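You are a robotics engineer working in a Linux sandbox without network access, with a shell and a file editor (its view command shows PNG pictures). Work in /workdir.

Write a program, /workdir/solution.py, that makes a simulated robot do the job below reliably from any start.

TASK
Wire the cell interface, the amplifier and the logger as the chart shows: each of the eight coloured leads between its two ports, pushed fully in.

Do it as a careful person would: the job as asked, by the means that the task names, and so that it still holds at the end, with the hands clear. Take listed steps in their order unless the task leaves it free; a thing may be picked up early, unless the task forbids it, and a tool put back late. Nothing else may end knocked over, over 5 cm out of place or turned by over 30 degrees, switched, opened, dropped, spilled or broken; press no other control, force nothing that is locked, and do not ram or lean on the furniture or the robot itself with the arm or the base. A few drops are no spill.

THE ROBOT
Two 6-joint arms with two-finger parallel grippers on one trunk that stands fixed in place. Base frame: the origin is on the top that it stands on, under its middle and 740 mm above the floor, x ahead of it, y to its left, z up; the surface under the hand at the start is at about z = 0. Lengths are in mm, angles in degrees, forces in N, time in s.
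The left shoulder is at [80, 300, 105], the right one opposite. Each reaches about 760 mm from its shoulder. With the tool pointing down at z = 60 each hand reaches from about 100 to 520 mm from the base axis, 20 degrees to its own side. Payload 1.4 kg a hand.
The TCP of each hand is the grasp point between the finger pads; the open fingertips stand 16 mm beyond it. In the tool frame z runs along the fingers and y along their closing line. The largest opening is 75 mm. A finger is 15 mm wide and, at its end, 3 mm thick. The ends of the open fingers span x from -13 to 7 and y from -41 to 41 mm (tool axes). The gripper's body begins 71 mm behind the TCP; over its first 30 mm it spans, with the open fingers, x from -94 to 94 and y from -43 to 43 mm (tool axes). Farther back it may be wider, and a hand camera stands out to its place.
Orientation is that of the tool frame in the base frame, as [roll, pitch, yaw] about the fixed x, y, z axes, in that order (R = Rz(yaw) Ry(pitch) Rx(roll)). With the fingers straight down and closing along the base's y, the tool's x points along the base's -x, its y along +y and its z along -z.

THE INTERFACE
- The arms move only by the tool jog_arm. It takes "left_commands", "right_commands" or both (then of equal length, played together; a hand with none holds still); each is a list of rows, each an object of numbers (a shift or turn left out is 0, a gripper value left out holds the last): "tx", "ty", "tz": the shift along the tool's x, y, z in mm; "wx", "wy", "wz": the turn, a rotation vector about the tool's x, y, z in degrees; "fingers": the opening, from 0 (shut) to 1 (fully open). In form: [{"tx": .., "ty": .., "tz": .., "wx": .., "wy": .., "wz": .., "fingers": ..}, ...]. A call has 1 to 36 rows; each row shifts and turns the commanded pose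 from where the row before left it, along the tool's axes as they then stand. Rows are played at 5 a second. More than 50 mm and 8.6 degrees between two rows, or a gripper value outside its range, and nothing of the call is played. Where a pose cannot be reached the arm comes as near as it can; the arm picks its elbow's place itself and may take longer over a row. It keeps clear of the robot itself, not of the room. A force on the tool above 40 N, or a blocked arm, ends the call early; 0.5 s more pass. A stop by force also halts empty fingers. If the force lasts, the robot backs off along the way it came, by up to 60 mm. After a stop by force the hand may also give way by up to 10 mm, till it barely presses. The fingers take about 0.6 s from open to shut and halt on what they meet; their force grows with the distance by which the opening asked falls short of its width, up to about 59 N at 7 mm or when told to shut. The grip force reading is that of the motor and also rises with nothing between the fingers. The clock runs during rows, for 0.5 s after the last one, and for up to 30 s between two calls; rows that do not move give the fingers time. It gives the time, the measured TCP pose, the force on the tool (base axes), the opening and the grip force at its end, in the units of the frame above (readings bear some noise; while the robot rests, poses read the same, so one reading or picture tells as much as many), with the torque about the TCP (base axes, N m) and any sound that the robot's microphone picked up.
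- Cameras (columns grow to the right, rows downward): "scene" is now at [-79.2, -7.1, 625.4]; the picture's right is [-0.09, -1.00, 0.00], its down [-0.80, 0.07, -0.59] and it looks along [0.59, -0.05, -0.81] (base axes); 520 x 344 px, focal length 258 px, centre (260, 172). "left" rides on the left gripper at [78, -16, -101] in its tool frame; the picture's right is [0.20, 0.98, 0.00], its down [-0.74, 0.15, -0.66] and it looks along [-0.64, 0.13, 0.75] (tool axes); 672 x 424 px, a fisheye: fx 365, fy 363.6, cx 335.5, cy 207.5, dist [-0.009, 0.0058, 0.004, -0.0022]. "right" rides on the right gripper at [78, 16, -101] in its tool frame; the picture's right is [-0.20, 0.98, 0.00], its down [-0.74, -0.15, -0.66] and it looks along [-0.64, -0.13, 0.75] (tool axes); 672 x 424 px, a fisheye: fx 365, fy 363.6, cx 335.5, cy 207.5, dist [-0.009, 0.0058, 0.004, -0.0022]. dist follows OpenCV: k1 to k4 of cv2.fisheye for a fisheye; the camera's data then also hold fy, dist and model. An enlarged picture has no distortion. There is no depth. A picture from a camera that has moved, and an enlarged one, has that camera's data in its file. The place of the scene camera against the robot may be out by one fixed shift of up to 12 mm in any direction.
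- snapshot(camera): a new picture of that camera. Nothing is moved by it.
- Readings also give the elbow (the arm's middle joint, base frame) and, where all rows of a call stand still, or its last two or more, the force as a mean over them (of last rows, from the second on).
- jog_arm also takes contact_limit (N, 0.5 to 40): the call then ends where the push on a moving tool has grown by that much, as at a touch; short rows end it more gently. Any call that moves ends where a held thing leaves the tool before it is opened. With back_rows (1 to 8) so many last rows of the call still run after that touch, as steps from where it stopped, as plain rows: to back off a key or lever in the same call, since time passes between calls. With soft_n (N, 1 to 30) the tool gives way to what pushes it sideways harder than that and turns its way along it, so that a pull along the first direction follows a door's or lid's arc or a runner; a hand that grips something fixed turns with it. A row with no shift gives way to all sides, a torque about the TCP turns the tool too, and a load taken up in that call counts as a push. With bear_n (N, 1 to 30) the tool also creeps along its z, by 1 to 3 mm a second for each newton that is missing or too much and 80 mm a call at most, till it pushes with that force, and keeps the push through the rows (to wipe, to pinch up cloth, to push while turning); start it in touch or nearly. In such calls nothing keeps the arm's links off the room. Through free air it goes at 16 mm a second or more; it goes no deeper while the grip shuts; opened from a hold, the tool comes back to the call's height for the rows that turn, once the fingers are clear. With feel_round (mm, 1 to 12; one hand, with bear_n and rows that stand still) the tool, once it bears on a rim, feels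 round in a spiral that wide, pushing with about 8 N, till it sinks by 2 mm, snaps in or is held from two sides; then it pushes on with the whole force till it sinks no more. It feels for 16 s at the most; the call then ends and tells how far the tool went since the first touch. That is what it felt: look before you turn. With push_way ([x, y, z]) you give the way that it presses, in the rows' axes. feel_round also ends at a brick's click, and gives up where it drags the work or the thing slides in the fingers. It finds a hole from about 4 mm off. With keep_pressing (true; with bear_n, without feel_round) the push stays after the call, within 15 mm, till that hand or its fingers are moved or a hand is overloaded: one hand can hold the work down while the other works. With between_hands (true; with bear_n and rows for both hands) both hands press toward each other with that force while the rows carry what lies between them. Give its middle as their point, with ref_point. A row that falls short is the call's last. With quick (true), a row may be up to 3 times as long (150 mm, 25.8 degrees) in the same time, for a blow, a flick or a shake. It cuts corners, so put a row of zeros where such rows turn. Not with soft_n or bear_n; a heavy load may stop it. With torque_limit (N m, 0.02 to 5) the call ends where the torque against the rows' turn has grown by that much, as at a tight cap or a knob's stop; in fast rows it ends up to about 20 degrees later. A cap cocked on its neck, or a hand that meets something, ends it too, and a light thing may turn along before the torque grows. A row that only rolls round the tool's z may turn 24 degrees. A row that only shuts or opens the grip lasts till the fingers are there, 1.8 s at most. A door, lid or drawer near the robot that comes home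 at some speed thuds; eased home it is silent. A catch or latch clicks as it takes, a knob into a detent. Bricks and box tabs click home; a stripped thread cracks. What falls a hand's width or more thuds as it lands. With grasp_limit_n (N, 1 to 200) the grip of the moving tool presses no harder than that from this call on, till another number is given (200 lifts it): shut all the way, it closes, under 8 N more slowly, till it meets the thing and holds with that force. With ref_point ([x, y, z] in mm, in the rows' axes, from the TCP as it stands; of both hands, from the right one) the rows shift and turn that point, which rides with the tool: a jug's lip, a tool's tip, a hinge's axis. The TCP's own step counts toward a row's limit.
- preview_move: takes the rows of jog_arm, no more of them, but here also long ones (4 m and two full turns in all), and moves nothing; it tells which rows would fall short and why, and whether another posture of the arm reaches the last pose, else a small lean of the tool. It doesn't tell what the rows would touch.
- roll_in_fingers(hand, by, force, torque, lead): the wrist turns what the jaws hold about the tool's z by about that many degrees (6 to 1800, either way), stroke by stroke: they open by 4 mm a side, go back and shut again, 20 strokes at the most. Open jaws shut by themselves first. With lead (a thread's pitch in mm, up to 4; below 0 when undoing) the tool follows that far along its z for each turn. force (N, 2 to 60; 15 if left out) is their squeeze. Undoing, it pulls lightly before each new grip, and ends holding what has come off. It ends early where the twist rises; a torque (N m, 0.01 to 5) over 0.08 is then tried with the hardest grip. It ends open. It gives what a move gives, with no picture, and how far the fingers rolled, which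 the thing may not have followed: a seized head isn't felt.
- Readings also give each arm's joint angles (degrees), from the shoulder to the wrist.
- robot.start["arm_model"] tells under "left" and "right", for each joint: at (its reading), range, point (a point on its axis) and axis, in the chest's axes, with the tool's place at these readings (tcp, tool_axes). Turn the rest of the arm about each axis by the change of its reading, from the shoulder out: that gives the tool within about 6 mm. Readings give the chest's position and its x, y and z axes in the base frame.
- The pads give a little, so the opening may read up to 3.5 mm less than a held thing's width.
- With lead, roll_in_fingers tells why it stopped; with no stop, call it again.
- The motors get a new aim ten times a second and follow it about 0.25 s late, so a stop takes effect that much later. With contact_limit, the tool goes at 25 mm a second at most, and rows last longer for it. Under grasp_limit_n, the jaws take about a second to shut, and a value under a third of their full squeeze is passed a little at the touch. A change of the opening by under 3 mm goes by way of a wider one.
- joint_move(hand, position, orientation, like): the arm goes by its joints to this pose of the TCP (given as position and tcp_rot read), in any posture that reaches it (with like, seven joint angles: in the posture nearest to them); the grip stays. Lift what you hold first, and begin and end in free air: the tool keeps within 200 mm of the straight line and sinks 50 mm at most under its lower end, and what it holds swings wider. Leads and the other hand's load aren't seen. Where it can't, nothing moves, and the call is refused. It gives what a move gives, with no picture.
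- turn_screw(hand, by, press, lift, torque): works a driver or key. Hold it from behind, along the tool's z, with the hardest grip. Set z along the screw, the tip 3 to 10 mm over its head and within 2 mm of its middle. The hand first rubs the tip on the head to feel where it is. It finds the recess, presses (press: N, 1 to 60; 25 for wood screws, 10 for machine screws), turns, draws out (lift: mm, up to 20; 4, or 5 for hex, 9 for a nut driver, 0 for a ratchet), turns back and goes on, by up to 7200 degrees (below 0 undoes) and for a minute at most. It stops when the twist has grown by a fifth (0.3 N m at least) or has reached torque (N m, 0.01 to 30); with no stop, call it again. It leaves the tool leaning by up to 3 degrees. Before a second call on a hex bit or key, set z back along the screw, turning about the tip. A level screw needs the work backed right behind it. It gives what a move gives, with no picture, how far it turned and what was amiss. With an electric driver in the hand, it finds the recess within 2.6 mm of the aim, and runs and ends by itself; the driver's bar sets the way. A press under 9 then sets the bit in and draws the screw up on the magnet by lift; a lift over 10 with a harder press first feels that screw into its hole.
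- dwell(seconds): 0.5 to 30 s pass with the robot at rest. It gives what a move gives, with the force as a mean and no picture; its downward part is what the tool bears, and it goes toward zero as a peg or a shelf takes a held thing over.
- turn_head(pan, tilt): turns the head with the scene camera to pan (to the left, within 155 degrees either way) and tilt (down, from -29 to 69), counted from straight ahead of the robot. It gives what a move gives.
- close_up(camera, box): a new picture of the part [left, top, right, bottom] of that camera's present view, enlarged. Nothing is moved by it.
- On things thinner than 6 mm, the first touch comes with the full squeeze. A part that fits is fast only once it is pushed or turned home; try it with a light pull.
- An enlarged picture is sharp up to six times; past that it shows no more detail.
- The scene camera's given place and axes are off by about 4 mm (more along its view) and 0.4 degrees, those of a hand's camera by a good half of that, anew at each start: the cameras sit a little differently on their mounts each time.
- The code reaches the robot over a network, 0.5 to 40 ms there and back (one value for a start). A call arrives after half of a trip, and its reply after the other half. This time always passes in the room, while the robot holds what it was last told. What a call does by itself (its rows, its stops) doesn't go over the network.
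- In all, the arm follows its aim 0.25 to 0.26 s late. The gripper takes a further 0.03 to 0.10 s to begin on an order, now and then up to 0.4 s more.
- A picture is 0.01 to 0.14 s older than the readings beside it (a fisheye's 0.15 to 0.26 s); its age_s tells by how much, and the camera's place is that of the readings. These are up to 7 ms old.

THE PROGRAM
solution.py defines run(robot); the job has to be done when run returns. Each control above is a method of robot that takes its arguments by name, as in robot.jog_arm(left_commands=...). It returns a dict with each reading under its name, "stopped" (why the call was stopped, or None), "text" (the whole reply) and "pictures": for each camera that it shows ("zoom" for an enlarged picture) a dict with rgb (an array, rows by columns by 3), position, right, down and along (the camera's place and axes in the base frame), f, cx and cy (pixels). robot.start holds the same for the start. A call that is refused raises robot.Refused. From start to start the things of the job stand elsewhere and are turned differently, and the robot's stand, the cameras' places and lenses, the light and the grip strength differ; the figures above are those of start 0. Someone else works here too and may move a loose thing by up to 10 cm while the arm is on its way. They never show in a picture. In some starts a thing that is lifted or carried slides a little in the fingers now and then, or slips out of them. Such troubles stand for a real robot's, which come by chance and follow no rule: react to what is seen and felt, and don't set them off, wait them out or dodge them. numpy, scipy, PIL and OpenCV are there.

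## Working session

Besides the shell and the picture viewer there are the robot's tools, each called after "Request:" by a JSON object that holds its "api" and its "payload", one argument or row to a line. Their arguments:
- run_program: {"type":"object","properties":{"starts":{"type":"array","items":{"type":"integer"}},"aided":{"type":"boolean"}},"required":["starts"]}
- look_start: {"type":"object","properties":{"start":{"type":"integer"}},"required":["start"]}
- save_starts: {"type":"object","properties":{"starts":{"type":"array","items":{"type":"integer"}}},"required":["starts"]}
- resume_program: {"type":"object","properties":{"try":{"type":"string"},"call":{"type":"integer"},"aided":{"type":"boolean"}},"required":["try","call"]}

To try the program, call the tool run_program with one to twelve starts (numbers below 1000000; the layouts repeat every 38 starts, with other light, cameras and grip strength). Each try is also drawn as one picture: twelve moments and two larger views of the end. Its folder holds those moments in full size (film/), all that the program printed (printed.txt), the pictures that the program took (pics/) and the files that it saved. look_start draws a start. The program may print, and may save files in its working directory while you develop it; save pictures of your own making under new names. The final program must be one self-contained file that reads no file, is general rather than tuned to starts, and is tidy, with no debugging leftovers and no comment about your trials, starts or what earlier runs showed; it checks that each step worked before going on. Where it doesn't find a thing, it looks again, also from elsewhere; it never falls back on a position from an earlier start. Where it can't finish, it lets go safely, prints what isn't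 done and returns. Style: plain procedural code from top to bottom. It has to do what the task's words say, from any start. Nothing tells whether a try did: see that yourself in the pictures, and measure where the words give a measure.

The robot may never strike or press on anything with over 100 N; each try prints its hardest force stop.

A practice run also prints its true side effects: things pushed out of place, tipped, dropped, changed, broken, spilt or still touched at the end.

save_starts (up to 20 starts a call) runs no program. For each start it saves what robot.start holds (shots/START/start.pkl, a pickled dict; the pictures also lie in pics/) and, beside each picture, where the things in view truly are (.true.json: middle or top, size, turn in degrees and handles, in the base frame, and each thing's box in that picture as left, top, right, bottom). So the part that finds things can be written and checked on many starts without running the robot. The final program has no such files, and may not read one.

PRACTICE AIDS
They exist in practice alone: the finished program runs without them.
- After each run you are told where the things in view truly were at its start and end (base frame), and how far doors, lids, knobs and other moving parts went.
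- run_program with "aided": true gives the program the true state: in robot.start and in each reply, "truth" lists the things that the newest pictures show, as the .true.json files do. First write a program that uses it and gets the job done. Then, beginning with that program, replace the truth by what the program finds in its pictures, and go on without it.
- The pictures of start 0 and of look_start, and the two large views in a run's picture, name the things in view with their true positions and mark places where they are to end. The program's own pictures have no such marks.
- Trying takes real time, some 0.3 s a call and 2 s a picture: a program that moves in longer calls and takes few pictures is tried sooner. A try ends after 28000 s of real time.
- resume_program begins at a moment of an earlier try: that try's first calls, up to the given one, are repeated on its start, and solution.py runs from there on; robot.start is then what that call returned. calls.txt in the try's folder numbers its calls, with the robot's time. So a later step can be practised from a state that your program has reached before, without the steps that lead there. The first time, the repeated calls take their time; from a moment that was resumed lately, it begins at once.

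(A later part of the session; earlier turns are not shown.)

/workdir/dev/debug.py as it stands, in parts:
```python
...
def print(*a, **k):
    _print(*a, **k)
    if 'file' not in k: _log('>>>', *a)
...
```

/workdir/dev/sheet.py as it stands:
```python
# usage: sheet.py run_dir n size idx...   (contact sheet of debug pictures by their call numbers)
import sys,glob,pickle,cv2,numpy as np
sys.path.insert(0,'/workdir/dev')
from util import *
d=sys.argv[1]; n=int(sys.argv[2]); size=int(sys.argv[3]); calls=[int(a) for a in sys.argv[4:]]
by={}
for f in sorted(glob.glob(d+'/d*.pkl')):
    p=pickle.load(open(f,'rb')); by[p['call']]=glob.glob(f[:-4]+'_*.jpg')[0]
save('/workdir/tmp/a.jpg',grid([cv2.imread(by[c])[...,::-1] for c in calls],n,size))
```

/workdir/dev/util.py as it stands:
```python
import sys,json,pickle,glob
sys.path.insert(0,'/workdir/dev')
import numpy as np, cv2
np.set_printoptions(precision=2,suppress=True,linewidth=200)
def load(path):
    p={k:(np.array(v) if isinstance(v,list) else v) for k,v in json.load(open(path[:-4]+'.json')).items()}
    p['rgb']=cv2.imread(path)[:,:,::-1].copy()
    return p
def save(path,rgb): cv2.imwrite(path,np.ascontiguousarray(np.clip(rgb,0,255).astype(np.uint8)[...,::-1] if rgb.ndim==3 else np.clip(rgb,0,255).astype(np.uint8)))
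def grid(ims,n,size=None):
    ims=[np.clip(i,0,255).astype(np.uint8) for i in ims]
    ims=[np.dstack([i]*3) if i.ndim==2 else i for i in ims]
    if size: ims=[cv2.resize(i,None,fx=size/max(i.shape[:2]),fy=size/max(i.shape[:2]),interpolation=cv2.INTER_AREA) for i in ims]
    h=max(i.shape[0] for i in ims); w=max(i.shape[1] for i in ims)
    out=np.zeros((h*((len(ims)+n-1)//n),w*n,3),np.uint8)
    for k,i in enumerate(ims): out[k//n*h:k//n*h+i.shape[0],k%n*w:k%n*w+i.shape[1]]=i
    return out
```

Request:
{"api": "run_program", "payload": {
  "starts": [0,1,2,6,12,36]
}}

```text
start 0: the program ran to its end; ended at 233 s after 211 calls; force stops 0; side effects: none; picture: runs/016_start0/film.png
truly, at the start (base frame, mm): yellow lead middle [206.0, 156.0, 3.0]; yellow plug middle [223.0, 339.0, 7.0], turned -78.0 degrees; yellow plug middle [185.0, -25.0, 7.0], turned -112.0 degrees; purple lead middle [151.0, 73.0, 3.0]; purple plug middle [172.0, 256.0, 7.0], turned 147.0 degrees; purple plug middle [141.0, -110.0, 7.0], turned -177.0 degrees; white lead middle [290.0, 229.0, 3.0]; white plug middle [293.0, 412.0, 7.0], turned -70.0 degrees; white plug middle [286.0, 47.0, 7.0], turned -106.0 degrees; red lead middle [341.0, 196.0, 3.0]; red plug middle [351.0, 378.0, 7.0], turned -76.0 degrees; red plug middle [329.0, 14.0, 7.0], turned -113.0 degrees; green lead middle [174.0, -290.0, 3.0]; green plug middle [184.0, -107.0, 7.0], turned -72.0 degrees; green plug middle [163.0, -471.0, 7.0], turned -109.0 degrees; black lead middle [306.0, -171.0, 6.0]
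truly, at the end (base frame, mm): yellow lead middle [204.0, 160.0, 3.0]; yellow plug middle [217.0, 346.0, 7.0], turned 92.0 degrees; yellow plug middle [185.0, -25.0, 7.0], turned 102.0 degrees; purple lead middle [151.0, 73.0, 3.0]; purple plug middle [172.0, 256.0, 7.0], turned 147.0 degrees; purple plug middle [141.0, -110.0, 7.0], turned -177.0 degrees; white lead middle [294.0, 228.0, 3.0]; white plug middle [293.0, 412.0, 7.0], turned -17.0 degrees; white plug middle [314.0, 45.0, 7.0], turned 115.0 degrees; red lead middle [318.0, 101.0, 27.0]; red plug middle [399.0, -19.0, 42.0], turned 66.0 degrees; red plug middle [370.0, 230.0, 42.0], turned -155.0 degrees; green lead middle [175.0, -290.0, 3.0]; green plug middle [181.0, -109.0, 7.0], turned -65.0 degrees; green plug middle [163.0, -471.0, 7.0], turned -108.0 degrees; black lead middle [375.0, -140.0, 25.0]
blue lead: the panel is not seen well
stopped: enough
not done: orange, yellow, green, purple, white, black

start 1: the program ran to its end; ended at 215 s after 194 calls; force stops 0; side effects: none; picture: runs/016_start1/film.png
truly, at the start (base frame, mm): yellow lead middle [171.0, 125.0, 3.0]; yellow plug middle [201.0, 305.0, 7.0], turned -86.0 degrees; yellow plug middle [139.0, -55.0, 7.0], turned -121.0 degrees; purple lead middle [243.0, 215.0, 3.0]; purple plug middle [251.0, 397.0, 7.0], turned -78.0 degrees; purple plug middle [234.0, 33.0, 7.0], turned -114.0 degrees; white lead middle [295.0, 202.0, 3.0]; white plug middle [308.0, 385.0, 7.0], turned -73.0 degrees; white plug middle [280.0, 21.0, 7.0], turned -110.0 degrees; red lead middle [386.0, 156.0, 3.0]; red plug middle [450.0, 328.0, 7.0], turned -62.0 degrees; red plug middle [364.0, -27.0, 7.0], turned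 -135.0 degrees; green lead middle [263.0, -362.0, 7.0]; green plug middle [231.0, -182.0, 7.0], turned -76.0 degrees; green plug middle [319.0, -536.0, 7.0], turned -79.0 degrees; black lead middle [260.0, -245.0, 3.0]
truly, at the end (base frame, mm): yellow lead middle [171.0, 125.0, 3.0]; yellow plug middle [201.0, 305.0, 7.0], turned -85.0 degrees; yellow plug middle [139.0, -54.0, 7.0], turned -116.0 degrees; purple lead middle [243.0, 215.0, 3.0]; purple plug middle [251.0, 397.0, 7.0], turned -78.0 degrees; purple plug middle [234.0, 33.0, 7.0], turned -124.0 degrees; white lead middle [295.0, 202.0, 3.0]; white plug middle [308.0, 385.0, 7.0], turned -73.0 degrees; white plug middle [280.0, 21.0, 7.0], turned -110.0 degrees; red lead middle [386.0, 156.0, 3.0]; red plug middle [450.0, 328.0, 7.0], turned -62.0 degrees; red plug middle [364.0, -27.0, 7.0], turned -135.0 degrees; green lead middle [307.0, 42.0, 22.0]; green plug middle [399.0, 138.0, 42.0], turned 162.0 degrees; green plug middle [399.0, -51.0, 42.0], turned -122.0 degrees; black lead middle [260.0, -245.0, 3.0]
stopped: enough
not done: red, orange, yellow, purple, white, black

start 2: the program ran to its end; ended at 209 s after 195 calls; force stops 0; side effects: none; picture: runs/016_start2/film.png
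truly, at the start (base frame, mm): yellow lead middle [141.0, -14.0, 3.0]; yellow plug middle [108.0, 165.0, 7.0], turned -65.0 degrees; yellow plug middle [173.0, -194.0, 7.0], turned -101.0 degrees; purple lead middle [184.0, 83.0, 3.0]; purple plug middle [163.0, 264.0, 7.0], turned -70.0 degrees; purple plug middle [202.0, -99.0, 7.0], turned -105.0 degrees; white lead middle [359.0, 159.0, 3.0]; white plug middle [407.0, 335.0, 7.0], turned -84.0 degrees; white plug middle [310.0, -17.0, 7.0], turned -121.0 degrees; red lead middle [236.0, 82.0, 3.0]; red plug middle [234.0, 264.0, 7.0], turned -73.0 degrees; red plug middle [236.0, -100.0, 7.0], turned -109.0 degrees; green lead middle [191.0, -359.0, 3.0]; green plug middle [218.0, -178.0, 7.0], turned -78.0 degrees; green plug middle [163.0, -539.0, 7.0], turned -114.0 degrees; black lead middle [293.0, -450.0, 3.0]
truly, at the end (base frame, mm): yellow lead middle [141.0, -14.0, 3.0]; yellow plug middle [108.0, 165.0, 7.0], turned -65.0 degrees; yellow plug middle [173.0, -194.0, 7.0], turned -101.0 degrees; purple lead middle [184.0, 83.0, 3.0]; purple plug middle [163.0, 264.0, 7.0], turned -70.0 degrees; purple plug middle [202.0, -99.0, 7.0], turned -105.0 degrees; white lead middle [359.0, 159.0, 3.0]; white plug middle [407.0, 335.0, 7.0], turned -84.0 degrees; white plug middle [310.0, -17.0, 7.0], turned -121.0 degrees; red lead middle [236.0, 82.0, 3.0]; red plug middle [234.0, 264.0, 7.0], turned -73.0 degrees; red plug middle [236.0, -100.0, 7.0], turned -109.0 degrees; green lead middle [191.0, -359.0, 3.0]; green plug middle [218.0, -178.0, 7.0], turned -78.0 degrees; green plug middle [163.0, -539.0, 7.0], turned -114.0 degrees; black lead middle [293.0, -435.0, 3.0]
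stopped: enough
not done: red, yellow, green, purple, white, black

start 6: the program ran to its end; ended at 209 s after 187 calls; force stops 0; side effects: none; picture: runs/016_start6/film.png
truly, at the start (base frame, mm): yellow lead middle [98.0, 73.0, 3.0]; yellow plug middle [140.0, 251.0, 7.0], turned -90.0 degrees; yellow plug middle [53.0, -104.0, 7.0], turned -125.0 degrees; purple lead middle [216.0, 160.0, 3.0]; purple plug middle [244.0, 340.0, 7.0], turned -85.0 degrees; purple plug middle [187.0, -20.0, 7.0], turned -120.0 degrees; white lead middle [280.0, 128.0, 3.0]; white plug middle [278.0, 310.0, 7.0], turned -68.0 degrees; white plug middle [281.0, -55.0, 7.0], turned -105.0 degrees; red lead middle [370.0, 121.0, 3.0]; red plug middle [375.0, 304.0, 7.0], turned -68.0 degrees; red plug middle [376.0, -61.0, 7.0], turned -112.0 degrees; green lead middle [244.0, -405.0, 4.0]; green plug middle [222.0, -227.0, 7.0], turned -73.0 degrees; green plug middle [249.0, -586.0, 7.0], turned -158.0 degrees; black lead middle [262.0, -315.0, 3.0]
truly, at the end (base frame, mm): yellow lead middle [98.0, 73.0, 3.0]; yellow plug middle [140.0, 251.0, 7.0], turned -90.0 degrees; yellow plug middle [53.0, -104.0, 7.0], turned -125.0 degrees; purple lead middle [216.0, 160.0, 3.0]; purple plug middle [244.0, 340.0, 7.0], turned -85.0 degrees; purple plug middle [187.0, -20.0, 7.0], turned -120.0 degrees; white lead middle [280.0, 128.0, 3.0]; white plug middle [278.0, 310.0, 7.0], turned -68.0 degrees; white plug middle [281.0, -55.0, 7.0], turned -105.0 degrees; red lead middle [370.0, 121.0, 3.0]; red plug middle [375.0, 304.0, 7.0], turned -68.0 degrees; red plug middle [376.0, -61.0, 7.0], turned -112.0 degrees; green lead middle [252.0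, -388.0, 7.0]; green plug middle [270.0, -206.0, 8.0], turned -98.0 degrees; green plug middle [249.0, -570.0, 7.0], turned 153.0 degrees; black lead middle [297.0, -307.0, 20.0]
stopped: enough
not done: red, yellow, green, blue, purple, white

start 12: the program ran to its end; ended at 247 s after 211 calls; force stops 0; side effects: none; picture: runs/016_start12/film.png
truly, at the start (base frame, mm): yellow lead middle [213.0, 328.0, 6.0]; yellow plug middle [215.0, 508.0, 7.0], turned -24.0 degrees; yellow plug middle [195.0, 152.0, 7.0], turned -106.0 degrees; purple lead middle [243.0, 263.0, 3.0]; purple plug middle [249.0, 447.0, 7.0], turned 39.0 degrees; purple plug middle [221.0, 79.0, 7.0], turned 171.0 degrees; white lead middle [294.0, 293.0, 3.0]; white plug middle [285.0, 476.0, 7.0], turned -66.0 degrees; white plug middle [302.0, 111.0, 7.0], turned -103.0 degrees; red lead middle [221.0, 267.0, 5.0]; red plug middle [263.0, 92.0, 7.0], turned -93.0 degrees; green lead middle [270.0, -269.0, 3.0]; green plug middle [213.0, -96.0, 7.0], turned -51.0 degrees; green plug middle [325.0, -443.0, 7.0], turned -87.0 degrees; black lead middle [173.0, -112.0, 3.0]; black plug middle [190.0, 70.0, 7.0], turned -75.0 degrees
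truly, at the end (base frame, mm): yellow lead middle [212.0, 326.0, 5.0]; yellow plug middle [215.0, 508.0, 7.0], turned 20.0 degrees; yellow plug middle [195.0, 148.0, 7.0], turned -103.0 degrees; purple lead middle [243.0, 268.0, 3.0]; purple plug middle [249.0, 447.0, 7.0], turned -76.0 degrees; purple plug middle [215.0, 91.0, 7.0], turned -121.0 degrees; white lead middle [248.0, 56.0, 6.0]; white plug middle [267.0, 233.0, 7.0], turned -94.0 degrees; white plug middle [288.0, -113.0, 7.0], turned -120.0 degrees; red lead middle [220.0, 264.0, 5.0]; red plug middle [162.0, 439.0, 7.0], turned -54.0 degrees; red plug middle [275.0, 87.0, 7.0], turned 172.0 degrees; green lead middle [314.0, 120.0, 31.0]; green plug middle [399.0, 49.0, 42.0], turned -41.0 degrees; green plug middle [399.0, 238.0, 42.0], turned 98.0 degrees; black lead middle [311.0, -62.0, 33.0]
white lead: the pin does not find the hole
stopped: enough
not done: red, orange, yellow, blue, purple, white, black

start 36: the program ran to its end; ended at 212 s after 193 calls; force stops 0; side effects: none; picture: runs/016_start36/film.png
truly, at the start (base frame, mm): yellow lead middle [140.0, 357.0, 4.0]; yellow plug middle [111.0, 537.0, 7.0], turned -132.0 degrees; yellow plug middle [168.0, 177.0, 7.0], turned -30.0 degrees; purple lead middle [139.0, 333.0, 3.0]; purple plug middle [160.0, 514.0, 7.0], turned -85.0 degrees; purple plug middle [116.0, 152.0, 7.0], turned -115.0 degrees; white lead middle [284.0, 429.0, 3.0]; white plug middle [264.0, 611.0, 7.0], turned -63.0 degrees; white plug middle [303.0, 248.0, 7.0], turned -99.0 degrees; red lead middle [352.0, 417.0, 3.0]; red plug middle [347.0, 599.0, 7.0], turned -72.0 degrees; red plug middle [355.0, 234.0, 7.0],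 turned -108.0 degrees; green lead middle [227.0, 20.0, 4.0]; green plug middle [228.0, 203.0, 7.0], turned -11.0 degrees; green plug middle [223.0, -161.0, 7.0], turned -135.0 degrees; black lead middle [250.0, -89.0, 3.0]
truly, at the end (base frame, mm): yellow lead middle [140.0, 357.0, 4.0]; yellow plug middle [111.0, 537.0, 7.0], turned -132.0 degrees; yellow plug middle [168.0, 177.0, 7.0], turned -30.0 degrees; purple lead middle [139.0, 333.0, 3.0]; purple plug middle [160.0, 514.0, 7.0], turned -85.0 degrees; purple plug middle [116.0, 152.0, 7.0], turned -115.0 degrees; white lead middle [230.0, 475.0, 3.0]; white plug middle [258.0, 649.0, 7.0], turned -74.0 degrees; white plug middle [281.0, 305.0, 7.0], turned -81.0 degrees; red lead middle [334.0, 306.0, 25.0]; red plug middle [399.0, 181.0, 42.0], turned 64.0 degrees; red plug middle [399.0, 435.0, 42.0], turned -109.0 degrees; green lead middle [225.0, 20.0, 3.0]; green plug middle [228.0, 203.0, 7.0], turned -65.0 degrees; green plug middle [221.0, -161.0, 7.0], turned -105.0 degrees; black lead middle [298.0, -60.0, 23.0]
stopped: enough
not done: orange, yellow, green, blue, purple, white
```

```bash
cd /workdir; for d in runs/016_start0 runs/016_start1; do echo == $d; sed -n '/== step/,$p' $d/log.txt | grep -v '== step' | cut -c1-130 | sed 's/slip.*sh/sh/' ; done
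```

```text
== runs/016_start0
[41 t42]    -> s2 red [326.  24.] -93 left grasp 0 42 cost 586 port (0, 0) via [] cpu 7.6
[43 t55]   lying off [ 1.  -0.1 -1.9  1.1  0.1  0.7] score 0.73
[46 t61]   shut 12.5 off [ 0.7  0.5 -0.9] z 5.1
[49 t66]   port (0, 0) off [-1.8  1.1 -0.2  0.4  0.4  0.3] share 1.00
[49 t66]   tip [-21.   -2.4  15. ] rot [-0.2  0.4 -0.6] sh 0.62 1.00
[51 t68]   tip [-1.2  2.   1.4] rot [ 0.3 -0.5 -0.1] sh 0.72 1.00
[53 t69]   tip [-2.6  1.   0.1] rot [0.1 0.1 0. ] sh 0.65 1.00
[54 t71]   PRESS 6 1.5  read [6.2 1.1 0.7] [0.3 0.2 0.1] F [-7.2  0.4  1.6]
[55 t71]   tip [6.4 0.4 0.2] rot [0.1 0.2 0.1] sh 0.65 1.00
[56 t73]   PRESS 11 5  read [9.7 0.8 0.9] [0.3 0.  0.2] F [-8.5  0.8  4.2]
[57 t73]   tip [8.9 0.4 0.3] rot [0.1 0.1 0.3] sh 0.63 1.00
[58 t74]   PRESS 11 8  read [10.9  1.1  1.4] [ 0.4 -0.3  0.5] F [-10.5   0.3   0.3]
[59 t74]   tip [9.2 0.3 0.4] rot [ 0.4 -0.1  0.5] sh 0.71 1.00
[60 t76]   PRESS 11 11  read [17.6  2.2  4.3] [ 0.3 -1.9  1. ] F [-0.5  1.1 -6.5]
[61 t76]   tip [11.4  0.3  0.4] rot [-0.  -1.9  1.5] sh 0.69 1.00
[62 t77]   PRESS 11 14  read [23.1  4.2  8. ] [ 0.7 -3.   1.5] F [-3.   2.4 -8.2]
[63 t77]    peek the panel is not seen well
[64 t79]   PRESS 11 17  read [28.8  6.1 11.9] [ 1.1 -4.4  1.8] F [-0.2  0.9 -9.8]
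[65 t79]    peek the panel is not seen well
[66 t80]   PRESS 11 20  read [35.4  7.6 18.1] [ 1.6 -6.   1.8] F [-4.5  2.5 -9.9]
[67 t80]    peek the panel is not seen well
[68 t82]   PRESS 11 23  read [39.1  7.2 23. ] [ 1.6 -7.1  2. ] F [-3.1  2.8 -8.9]
[69 t82]    peek the panel is not seen well
[70 t84]   PRESS 13.7 0  read [13.7  0.4  0.4] [0.4 0.1 0.1] F [-2.8  1.6  1.7]
[71 t84]   tip [10.6  0.2  0.3] rot [0.2 0.5 0.9] sh 0.67 1.00
[75 t89]   port (0, 0) off [ 1.9  2.5 -1.6  0.4  0.4 -1.1] share 0.99
[75 t89]   seated (0, 0) depth 11.25 score 0.67 [-0.3  0.1 -0.6  0.4  0.6]
[85 t93]    -> s3 red [346. 410.] 27 left grasp 0 42 cost 95 port (1, 1) via [] cpu 0.6
[87 t98]   lying off [-4.7  0.9 -1.3  0.9  0.7  1. ] score 0.77
[90 t103]   shut 12.5 off [-0.5  1.2 -0.5] z 5.7
[93 t112]   port (1, 1) off [ 0.1  0.2  0.5 -0.1  0.3  0.1] share 1.00
[93 t112]   tip [-22.    1.   16.1] rot [ 0.5 -1.2 -0.1] sh 0.62 1.00
[95 t114]   tip [-2.3  2.5 -0. ] rot [ 0.1 -0.  -0.1] sh 0.65 1.00
[97 t115]   tip [-1.8  1.6 -0.6] rot [0.1 0.1 0.1] sh 0.66 1.00
[98 t117]   PRESS 6 1.5  read [5.1 1.9 0.3] [ 0.5 -0.3  0.1] F [-1.5 -0.6  2.3]
[99 t117]   tip [ 3.1 -0.1  0.1] rot [ 0.6 -0.4 -0.1] sh 0.63 1.00
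[100 t119]   PRESS 11 5  read [9.  1.1 0.6] [ 0.6 -0.2  0.1] F [-7.3 -1.8  2.1]
[101 t119]   tip [ 7.8 -0.1  0.2] rot [ 0.4 -0.3 -0.2] sh 0.68 1.00
[102 t120]   PRESS 11 8  read [10.2  1.4  0.8] [ 0.6 -0.3  0.3] F [-8.7 -3.2  2.7]
[103 t120]   tip [ 8.6 -0.1  0.1] rot [ 0.5 -0.2 -0. ] sh 0.64 1.00
[104 t122]   PRESS 11 11  read [12.5  1.9  1.2] [ 0.2 -0.1  0.4] F [-11.9   0.8  -1.3]
[105 t122]   tip [9.4 0.1 0.5] rot [ 0.  -0.2  0.9] sh 0.63 0.91
[106 t124]   PRESS 11 14 SNAP read [16.1  2.5  2.1] [-0.2 -0.8  1. ] F [-9.4 -3.1 -2. ]
[107 t124]   tip [13.4  0.1 -0.8] rot [-0.3  0.8  0.5] sh 0.65 1.00
[108 t125]   PRESS 14.7 14  read [16.8  2.9  1.4] [ 0.  -0.1  0.7] F [-16.6   3.8  -0.9]
[109 t125]   tip [13.6  0.1 -0.7] rot [-0.3  1.1  0.3] sh 0.62 1.00
[110 t127]   PRESS 13.7 0  read [11.6 -1.5 -0.1] [-0.1  0.1 -0.3] F [ 0.9 -2.4  1. ]
[111 t127]   tip [12.7  0.3 -0.1] rot [-0.6  0.6  1.1] sh 0.56 0.92
[115 t131]   port (1, 1) off [ 0.1 -0.5 -0.3 -0.1  0.5 -0.2] share 1.00
[115 t131]   seated (1, 1) depth 13.54 score 0.67 [-0.1  0.   0.   0.   0.4]
[125 t136]    -> s4 blue [ 368. -362.] -63 right grasp 0 42 cost 585 port (0, 4) via [] cpu 5.3
[127 t146]   lying off [ 1.3 -1.9 -2.1 -0.7  0.2 -1.9] score 0.72
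[130 t151]   shut 12.9 off [0.4 0.2 1.1] z 4.9
[133 t160]   port (0, 4) off [ 2.4  1.6  2.   0.1  0.2 -0.6] share 0.98
[133 t160]   tip [-26.8  -4.3  17.9] rot [ 0.2 -0.3  0.2] sh 0.55 0.98
[135 t162]   tip [-3.1 -1.4  0. ] rot [ 0.3 -0.7  0.3] sh 0.62 1.00
[136 t164]   PRESS 6 1.5  read [ 4.4 -1.  -0.5] [-0.5  0.3  0.1] F [-6.2 -3.7  1.5]
[137 t164]   tip [3.8 0.2 0.2] rot [-0.5  0.2  0.2] sh 0.58 1.00
[138 t166]   PRESS 11 5  read [ 9.8 -0.7 -0. ] [-0.6  0.2 -0. ] F [-10.6  -2.8   1.5]
[139 t166]   tip [8.  0.1 0.3] rot [-0.7  0.2  0.2] sh 0.58 1.00
[140 t167]   PRESS 11 8  read [11.4 -1.3  0.7] [-0.5  0.4  0. ] F [-11.   -0.4   1.9]
[141 t167]   tip [8.9 0.1 0.3] rot [-0.6  0.4  0.3] sh 0.65 1.00
[142 t169]   PRESS 11 11  read [19.  -5.6  1.2] [-0.3 -0.8 -1.2] F [-5.7 -1.2 -2.1]
[143 t169]   tip [10.4  0.3  0.3] rot [-0.3 -0.9 -2.3] sh 0.61 0.75
[144 t170]   PRESS 11 14  read [21.2 -6.8  2. ] [-0.7 -1.6 -1.1] F [-5.9  4.4 -1.6]
[145 t170]   tip [12.   0.5  0.2] rot [-0.8 -1.6 -0.9] sh 0.59 0.68
[146 t172]   PRESS 11 17  read [22.3 -7.3  2.3] [-0.6 -1.7 -1.2] F [-13.8  -4.2  -4.3]
[147 t172]    peek the panel is not seen well
[148 t173]   PRESS 11 20  read [23.  -8.1  2.3] [-1.  -1.6 -1.2] F [-11.6   3.2   0.1]
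[149 t173]    peek the panel is not seen well
[150 t175]   PRESS 11 23 SNAP read [26.4 -7.9  3.9] [-0.5 -2.1 -1.6] F [-8.8 10.  -2.8]
[151 t175]    peek the panel is not seen well
[152 t176]   PRESS 14.7 23  read [27.8 -7.5  2.9] [-0.5 -1.6 -1.5] F [-19.6  -6.8  -4.3]
[153 t176]    peek the panel is not seen well
[154 t179]   PRESS 13.7 0  read [19.7 -1.9  0.3] [-0.6 -0.7 -0.3] F [ 6.5  3.4 -0.5]
[155 t179]   tip [13.8  0.   0.3] rot [-0.7 -0.9 -2.3] sh 0.58 0.73
[159 t184] >>> blue lead: the panel is not seen well
[169 t188]    -> s5 blue [ 206. -102.] 147 right grasp -12 42 cost 244 port (1, 5) via [] cpu 0.8
[171 t195]   lying off [-0.1 -1.1  0.  -0.8 -0.6  2.6] score 0.67
[174 t200]   shut 12.9 off [0.2 1.8 0.5] z 7.0
[177 t207]   port (1, 5) off [-1.2  1.7  0.2  0.  -0.4  0.2] share 0.95
[177 t207]   tip [-26.1   2.1  16.4] rot [ 0.  -0.   0.3] sh 0.57 0.95
[179 t209]   tip [-4.1  0.5  0.5] rot [-0.3 -0.2  0.2] sh 0.71 0.96
[180 t211]   PRESS 6 1.5  read [ 5.3 -0.9  0.3] [0.  0.1 0. ] F [-5.5 -1.  -0.1]
[181 t211]   tip [ 4.6 -0.3  0.2] rot [0.2 0.2 0.3] sh 0.68 0.96
[182 t213]   PRESS 11 5  read [ 9.5 -0.5  0.3] [0.4 0.3 0.2] F [-6.   2.9  4.4]
[183 t213]   tip [ 6.5 -0.2  0.2] rot [0.2 1.4 0.4] sh 0.67 0.97
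[184 t214]   PRESS 11 8  read [10.1 -0.4  0.7] [0.2 0.2 0.1] F [-10.3  -2.6   2.4]
[185 t214]   tip [ 6.6 -0.2  0.3] rot [-0.   1.4  0.3] sh 0.63 0.95
[186 t216]   PRESS 11 11  read [11.3 -0.8  1.3] [0.3 0.1 0. ] F [-12.8  -0.2  -0.8]
[187 t216]   tip [ 9.1 -0.3  0.2] rot [0.2 0.4 0.3] sh 0.69 0.94
[188 t218]   PRESS 11 14  read [12.2 -1.3  1.7] [ 0.7 -0.1 -0.1] F [-13.2   3.1   1.4]
[189 t218]   tip [ 9.6 -0.3  0.1] rot [0.6 0.4 0.2] sh 0.67 0.97
[190 t219]   PRESS 11 17  read [12.9 -0.8  2.7] [ 0.7 -0.4 -0.3] F [-11.2   1.9  -1.9]
[191 t219]   tip [ 8.9 -0.3  0.4] rot [ 0.5 -0.5 -0.8] sh 0.69 0.71
[192 t220]   PRESS 11 20  read [14.2 -1.4  2.8] [ 0.4 -0.5 -0.4] F [-19.   -2.   -3.5]
[193 t220]   tip [ 9.7 -0.2  0.2] rot [ 0.3  0.2 -0.2] sh 0.67 0.95
[194 t222]   PRESS 11 23  read [15.1 -1.8  3.5] [ 0.4 -0.6 -0.6] F [-24.2  -0.9  -6.3]
[195 t222]   tip [ 9.8 -0.1  0.2] rot [ 0.4  0.2 -0.3] sh 0.63 0.95
[196 t224]   PRESS 13.7 0  read [10.3 -0.1 -0.5] [0.2 0.8 0.3] F [-3.9  0.5  7.5]
[197 t224]   tip [ 9.5 -0.2  0.1] rot [ 0.1  0.9 -0.1] sh 0.73 0.97
[201 t229]   port (1, 5) off [ 0.1  0.1 -0.2 -0.1 -0.   0.3] share 0.88
[201 t229]   seated (1, 5) depth 9.86 score 0.68 [-0.1  0.1  0.7 -0.   0.4]
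[211 t233] >>> stopped: enough
[211 t233] >>> not done: orange, yellow, green, purple, white, black
[211 t233] end; real 351 s, cpu 53 s boxes [ 370.8  243.4    7.   406.4   20.8    1.2  409.8 -264.4    1.2]
== runs/016_start1
[43 t42]    -> s2 blue [316. -77.] 96 right grasp 0 42 cost 532 port (1, 5) via [] cpu 2.7
[45 t50]   lying off [ 2.  -0.2 -0.5  0.1 -0.6  2.1] score 0.73
[48 t56]   shut 12.7 off [-0.   0.5  0.3] z 6.5
[51 t61]   port (1, 5) off [-1.3  0.8  0.3  0.1 -0.1  0.2] share 1.00
[51 t61]   tip [-20.7   0.5  16.5] rot [-0.6  0.4  0.3] sh 0.62 1.00
[53 t63]   tip [-4.4  1.1  1.3] rot [-0.  -0.   0.5] sh 0.64 1.00
[55 t65]   tip [-4.   0.7 -0.3] rot [-0.   0.1  0.3] sh 0.64 1.00
[56 t67]   PRESS 6 1.5  read [ 4.6 -0.6 -0.2] [-0.2  0.3 -0.1] F [-6.2 -3.2  1.8]
[57 t67]   tip [4.  0.1 0.1] rot [-0.1  0.3  0.2] sh 0.66 1.00
[58 t68]   PRESS 11 5  read [ 9.8 -0.2  0.2] [-0.2  0.2  0. ] F [-12.3  -2.3   3.4]
[59 t68]   tip [8.8 0.1 0.1] rot [-0.1  0.3  0.2] sh 0.64 1.00
[60 t70]   PRESS 11 8  read [10.4 -0.2  0.9] [ 0.1  0.1 -0.2] F [-12.6  -1.1   2.7]
[61 t70]   tip [ 9.   0.1 -0. ] rot [ 0.1  0.5 -0. ] sh 0.66 1.00
[62 t72]   PRESS 11 11  read [12.1 -0.5  1.7] [ 0.4  0.  -0.3] F [-12.2   0.7  -0.5]
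[63 t72]   tip [9.9 0.1 0.2] rot [ 0.3  0.3 -0. ] sh 0.66 1.00
[64 t73]   PRESS 11 14 SNAP read [14.9 -0.3  2.5] [ 0.6 -0.7 -0.4] F [-6.2  3.7 -3.3]
[65 t73]   tip [12.7  0.2  0.4] rot [ 0.6 -0.5  0. ] sh 0.69 1.00
[66 t74]   PRESS 14.7 14  read [15.9 -0.6  2.1] [ 0.5  0.  -0.2] F [-17.4  -1.6  -1.4]
[67 t74]   tip [13.   0.2  0.2] rot [0.5 0.3 0.2] sh 0.66 1.00
[68 t77]   PRESS 13.7 0  read [12.4  1.9  0.1] [0.1 0.6 0.4] F [-0.2 -0.4  2.5]
[69 t77]   tip [11.9  0.5  0.6] rot [0.7 0.6 0.8] sh 0.65 0.76
[73 t81]   port (1, 5) off [-0.9 -0.4 -1.   0.   0.2  0.2] share 1.00
[73 t81]   seated (1, 5) depth 13.68 score 0.69 [0.1 0.1 0.2 0.4 0. ]
[83 t86]    -> s3 blue [ 362. -430.] -66 right grasp 0 42 cost 1 port (0, 4) via [] cpu 0.5
[85 t91]   lying off [ 1.6 -3.1 -2.3 -0.9 -0.4 -2.4] score 0.75
[88 t96]   shut 13.0 off [-0.2  0.7 -0. ] z 4.7
[92 t107]   port (0, 4) off [1.  0.3 3.2 0.4 0.3 0.3] share 1.00
[92 t107]   tip [-22.   -1.6  14.3] rot [-0.9 -0.8 -0.6] sh 0.69 1.00
[94 t109]   tip [-3.  -0.7  0.8] rot [-0.3  0.2 -0.3] sh 0.63 1.00
[95 t111]   PRESS 6 1.5  read [ 4.8 -0.9 -0. ] [-0.5  0.3  0.1] F [-0.8  6.5  4.8]
[96 t111]   tip [ 3.6 -0.2  0.2] rot [-0.6  0.2  0.2] sh 0.64 1.00
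[97 t112]   PRESS 11 5  read [10.1 -1.4  0.1] [-0.4  0.2  0. ] F [-7.   3.3  3.7]
[98 t112]   tip [ 8.4 -0.2  0.2] rot [-0.2  0.2  0.3] sh 0.62 1.00
[99 t114]   PRESS 11 8  read [11.6 -1.7 -0. ] [-0.3  0.2 -0.1] F [-13.2  -3.6   1.7]
[100 t114]   tip [ 8.9 -0.1  0.2] rot [-0.1  0.3  0.3] sh 0.66 1.00
[101 t116]   PRESS 11 11 SNAP read [16.3 -2.2  0.9] [ 0.1 -0.5 -0.6] F [-11.9  -4.5  -2.5]
[102 t116]   tip [13.  -0.2  0.3] rot [ 0.4 -0.4 -0.5] sh 0.63 1.00
[103 t117]   PRESS 14.7 11  read [16.8 -2.5  0.5] [-0.1  0.  -0.5] F [-16.6  -5.1  -1. ]
[104 t117]   tip [12.9 -0.1  0.3] rot [ 0.1  0.1 -0.4] sh 0.70 1.00
[105 t119]   PRESS 13.7 0  read [12.2  0.5 -0.1] [-0.1  0.2  0. ] F [2.7 7.7 4.3]
[106 t119]   tip [12.9 -0.1  0.3] rot [ 0.1  0.1 -0.4] sh 0.62 1.00
[110 t123]   port (0, 4) off [2.6 0.4 3.  0.4 0.1 0.8] share 1.00
[110 t123]   seated (0, 4) depth 13.07 score 0.71 [ 0.   0.1  0.1 -0.7  0.2]
[120 t128]    -> s4 green [ 319. -530.] -75 right grasp 0 42 cost 630 port (1, 2) via [] cpu 4.7
[122 t138]   lying off [ 2.5 -2.  -0.6 -1.  -0.6 -0.9] score 0.76
[125 t143]   shut 13.0 off [0.2 0.2 1.1] z 6.4
[128 t152]   port (1, 2) off [ 0.  -0.1  0.4  0.2  0.2 -0.2] share 1.00
[128 t152]   tip [-21.7  -2.   14.2] rot [-0.5 -0.6  0. ] sh 0.67 1.00
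[130 t154]   tip [-3.9 -1.  -0.6] rot [-0.3  0.2 -0. ] sh 0.59 1.00
[131 t156]   PRESS 6 1.5  read [ 4.8 -0.6  0.3] [-0.4  0.2 -0.2] F [-2.9  0.4  0.2]
[132 t156]   tip [3.9 0.1 0.1] rot [-0.3  0.3  0. ] sh 0.61 1.00
[133 t157]   PRESS 11 5  read [ 9.1 -0.8  0.3] [-0.4  0.3  0. ] F [-7.1  3.3  4. ]
[134 t157]   tip [8.2 0.1 0.1] rot [-0.5  0.5  0.1] sh 0.62 1.00
[135 t159]   PRESS 11 8  read [10.2 -0.4  0.5] [-0.4  0.3 -0.1] F [-11.2  -2.2   0.1]
[136 t159]   tip [8.4 0.1 0.1] rot [-0.4  0.6  0.1] sh 0.58 1.00
[137 t160]   PRESS 11 11  read [11.3 -0.9  0.9] [-0.2  0.1 -0.3] F [-14.8  -4.2  -3.9]
[138 t160]   tip [9.2 0.  0.1] rot [-0.3  0.4  0.2] sh 0.58 1.00
[139 t162]   PRESS 11 14 SNAP read [15.5 -1.   1.6] [ 0.2 -0.6 -0.7] F [-12.5  -0.1  -2.2]
[140 t162]   tip [13.2 -0.   0.3] rot [ 0.2 -0.3 -0.3] sh 0.63 1.00
[141 t163]   PRESS 14.7 14  read [15.9 -1.2  1.3] [ 0.   0.  -0.4] F [-17.2  -1.6  -1.5]
[142 t163]   tip [13.2  0.   0.2] rot [-0.1  0.4  0.1] sh 0.61 1.00
[143 t165]   PRESS 13.7 0  read [12.3  0.9 -0.4] [0.  0.3 0.2] F [1.  1.1 2. ]
[144 t165]   tip [13.2  0.   0.1] rot [0.2 0.3 0. ] sh 0.56 1.00
[148 t170]   port (1, 2) off [-0.3  0.4 -0.7  0.1  0.3  0.2] share 1.00
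[148 t170]   seated (1, 2) depth 13.38 score 0.67 [-0.  -0.1  0.6 -0.5  0.3]
[158 t174]    -> s5 green [167. -88.] 120 right grasp 0 42 cost 32 port (0, 3) via [] cpu 0.4
[160 t181]   lying off [ 2.9 -1.4  1.9 -0.2 -1.   3.5] score 0.69
[163 t186]   shut 13.0 off [ 1.8 -0.4  0.1] z 8.9
[166 t193]   port (0, 3) off [-0.4 -0.1  0.8  0.2  0.7  0.3] share 1.00
[166 t193]   tip [-22.5  -1.1  15.3] rot [-1.3 -0.5 -0.3] sh 0.65 1.00
[168 t195]   tip [-4.6  0.3 -0.1] rot [-0.3  0.3  0.1] sh 0.63 1.00
[169 t197]   PRESS 6 1.5  read [ 4.7 -0.6  0.4] [-0.   0.5 -0. ] F [-1.4  4.8  2.6]
[170 t197]   tip [3.4 0.2 0.2] rot [0.3 0.4 0. ] sh 0.65 1.00
[171 t199]   PRESS 11 5  read [ 9.2 -0.1  0.5] [-0.4  1.   0.1] F [-9.5 -4.8 -0.4]
[172 t199]   tip [7.5 0.2 0.3] rot [-0.3  1.2  0.3] sh 0.72 1.00
[173 t200]   PRESS 11 8  read [11.3 -1.2  0.5] [-0.2  0.9 -0.1] F [-15.8 -10.4  -3.1]
[174 t200]   tip [8.5 0.2 0.3] rot [-0.1  1.1  0.2] sh 0.68 1.00
[175 t202]   PRESS 11 11 SNAP read [15.3 -1.3  1.1] [ 0.2  0.1 -0.4] F [-10.3   3.2   0.3]
[176 t202]   tip [12.   0.2  0.3] rot [0.3 0.6 0. ] sh 0.70 1.00
[177 t203]   PRESS 14.7 11  read [16.7 -1.4  0.9] [ 0.1  0.3 -0.5] F [-15.1  -4.5  -1.9]
[178 t203]   tip [13.2  0.2  0.2] rot [ 0.3  0.8 -0. ] sh 0.64 1.00
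[179 t205]   PRESS 13.7 0  read [12.5  1.  -0.2] [-0.   0.5  0.2] F [0.2 2.4 2.7]
[180 t205]   tip [13.1  0.2  0.2] rot [0.2 0.6 0.1] sh 0.68 1.00
[184 t209]   port (0, 3) off [ 0.  -0.2  1.8  0.3  0.3  0.3] share 1.00
[184 t209]   seated (0, 3) depth 13.53 score 0.64 [0.1 0.4 0.3 0.6 0.2]
[194 t214] >>> stopped: enough
[194 t214] >>> not done: red, orange, yellow, purple, white, black
[194 t214] end; real 285 s, cpu 43 s boxes [ 418.9  231.3   -0.1  416.5    9.7   -0.2  412.8 -275.1   -0.2]
```

```bash
cd /workdir; cat > dev/pushes.py <<'EOF'
import sys,re,glob
for d in sys.argv[1:]:
    print('==',d); line=''
    for l in open(d+'/log.txt'):
        if '   -> s' in l:
            if line: print(line)
            m=re.search(r'\[(\d+) t(\d+)\].*-> (s\d+) (\w+) .*(left|right) grasp (\S+) .*?(port \(\d, \d\)|MOVE)',l); line='%s %s %s %s g%s %s:'%(m[1],m[3],m[4][:3],m[5][0],m[6],m[7].replace('port ',''))
        elif 'PRESS' in l:
            m=re.search(r'PRESS (\S+) (\S+) (SNAP)? ?read \[(.*?)\] .* F \[(.*?)\]',l); r=[float(x) for x in m[4].split()]; F=[float(x) for x in m[5].split()]
            line+=' |%s%s %.0f(%.0f,%.0f)'%(m[2],'*' if m[3] else '',r[0],-F[0],F[2])
        elif 'seated (' in l: line+=' => '+l.split('depth')[1].split('[')[0].strip()
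        elif '>>>' in l or 'STOP' in l or 'HEARD' in l: line+=' '+l.split(']',1)[1].strip()[:90]
    print(line)
EOF
python dev/pushes.py runs/016_*; python dev/sheet.py runs/016_start0 3 500 177 181 187 195 197 201
```

```text
== runs/016_start0
41 s2 red l g0 (0, 0): |1.5 6(7,2) |5 10(8,4) |8 11(10,0) |11 18(0,-6) |14 23(3,-8) |17 29(0,-10) |20 35(4,-10) |23 39(3,-9) |0 14(3,2) => 11.25 score 0.67
85 s3 red l g0 (1, 1): |1.5 5(2,2) |5 9(7,2) |8 10(9,3) |11 12(12,-1) |14* 16(9,-2) |14 17(17,-1) |0 12(-1,1) => 13.54 score 0.67
125 s4 blu r g0 (0, 4): |1.5 4(6,2) |5 10(11,2) |8 11(11,2) |11 19(6,-2) |14 21(6,-2) |17 22(14,-4) |20 23(12,0) |23* 26(9,-3) |23 28(20,-4) |0 20(-6,-0) >>> blue lead: the panel is not seen well
169 s5 blu r g-12 (1, 5): |1.5 5(6,-0) |5 10(6,4) |8 10(10,2) |11 11(13,-1) |14 12(13,1) |17 13(11,-2) |20 14(19,-4) |23 15(24,-6) |0 10(4,8) => 9.86 score 0.68 >>> stopped: enough >>> not done: orange, yellow, green, purple, white, black
== runs/016_start1
43 s2 blu r g0 (1, 5): |1.5 5(6,2) |5 10(12,3) |8 10(13,3) |11 12(12,-0) |14* 15(6,-3) |14 16(17,-1) |0 12(0,2) => 13.68 score 0.69
83 s3 blu r g0 (0, 4): |1.5 5(1,5) |5 10(7,4) |8 12(13,2) |11* 16(12,-2) |11 17(17,-1) |0 12(-3,4) => 13.07 score 0.71
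120 s4 gre r g0 (1, 2): |1.5 5(3,0) |5 9(7,4) |8 10(11,0) |11 11(15,-4) |14* 16(12,-2) |14 16(17,-2) |0 12(-1,2) => 13.38 score 0.67
158 s5 gre r g0 (0, 3): |1.5 5(1,3) |5 9(10,-0) |8 11(16,-3) |11* 15(10,0) |11 17(15,-2) |0 12(-0,3) => 13.53 score 0.64 >>> stopped: enough >>> not done: red, orange, yellow, purple, white, black
== runs/016_start12
41 s2 bla r g0 (2, 1): |1.5 5(4,-2) |5 10(12,1) |8 11(9,5) |11 12(12,-2) |14 13(11,-1) |17* 17(9,-4) |17 18(17,-4) |0 15(0,-2) => 13.59 score 0.67
81 s3 whi l g0 (1, 6): |1.5 4(5,-0) |1.5 4(5,0) |1.5 2(6,1) |1.5 2(5,0) |1.5 4(2,-1) |1.5 4(2,-1) |1.5 3(4,-0) >>> white lead: the pin does not find the hole
135 s4 gre r g0 (1, 2): |1.5 4(6,0) |5 10(8,2) |8 11(11,1) |11* 15(11,-1) |11 16(15,-0) |0 12(0,3) => 13.52 score 0.66
171 s5 gre l g0 (0, 3): |1.5 6(7,1) |5 10(10,5) |8 11(11,3) |11 13(10,-4) |14 15(9,-4) |17* 17(8,-6) |17 18(18,-3) |0 14(-0,4) => 13.60 score 0.62 >>> stopped: enough >>> not done: red, orange, yellow, blue, purple, white, black
== runs/016_start2
37 s2 ora r g0 (1, 0): |1.5 5(6,-0) |5 9(10,1) |8 10(11,4) |11 12(11,-3) |14* 16(10,-4) |14 17(17,-0) |0 13(-2,1) => 13.40 score 0.68
75 s3 ora r g0 (0, 1): |1.5 4(5,1) |5 9(10,-0) |8 11(8,3) |11 13(12,-1) |14* 17(9,-1) |14 18(16,-2) |0 13(-1,1) => 13.71 score 0.70
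118 s4 blu r g0 (1, 5): |1.5 6(4,3) |5 9(4,5) |8 10(13,3) |11 12(6,-0) |14 14(10,-4) |17* 16(9,-5) |17 17(20,-2) |0 13(0,-1) => 13.60 score 0.71
158 s5 blu r g0 (0, 4): |1.5 6(2,3) |5 8(11,2) |8 10(12,3) |11* 15(7,0) |11 16(15,0) |0 12(-1,3) => 13.53 score 0.67 >>> stopped: enough >>> not done: red, yellow, green, purple, white, black
== runs/016_start36
41 s2 red l g0 (0, 0): |1.5 6(3,3) |5 10(12,4) |8 11(9,5) |11 14(10,-1) |14* 17(11,-5) |14 17(16,-2) |0 14(-3,-1) => 13.52 score 0.64
79 s3 red l g0 (1, 1): |1.5 6(3,3) |5 10(12,4) |8 11(12,2) |11* 14(6,0) |11 16(16,1) |0 13(-0,2) => 13.47 score 0.69
115 s4 bla r g0 (1, 7): |1.5 2(5,3) |5 9(10,2) |8 11(10,3) |11 12(13,-0) |14* 17(13,-3) |14 17(17,-1) |0 14(3,1) => 13.57 score 0.62
155 s5 bla l g0 (2, 1): |1.5 5(6,0) |5 10(9,-1) |8 12(9,1) |11 14(8,1) |14* 18(8,-0) |14 18(18,-3) |0 13(-2,3) => 13.25 score 0.66 >>> stopped: enough >>> not done: orange, yellow, green, blue, purple, white
== runs/016_start6
41 s2 ora r g0 (1, 0): |1.5 6(5,1) |5 9(11,2) |8 10(9,-0) |11 11(13,-1) |14* 16(13,-7) |14 16(15,-2) |0 13(-1,1) => 13.62 score 0.73
79 s3 ora r g0 (0, 1): |1.5 5(2,4) |5 10(6,6) |8 11(10,4) |11* 16(5,4) |11 18(14,-0) |0 14(3,3) => 12.95 score 0.68
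115 s4 bla r g0 (1, 7): |1.5 5(9,5) |5* 10(16,10) |5 10(22,16) |0 9(6,12) => 13.65 score 0.61
147 s5 bla r g0 (2, 1): |1.5 5(5,1) |5 10(9,1) |8 11(6,-2) |11 12(9,-2) |14 13(13,-5) |17* 17(13,-7) |17 18(10,-2) |0 13(3,0) => 13.46 score 0.72 >>> stopped: enough >>> not done: red, yellow, green, blue, purple, white
```

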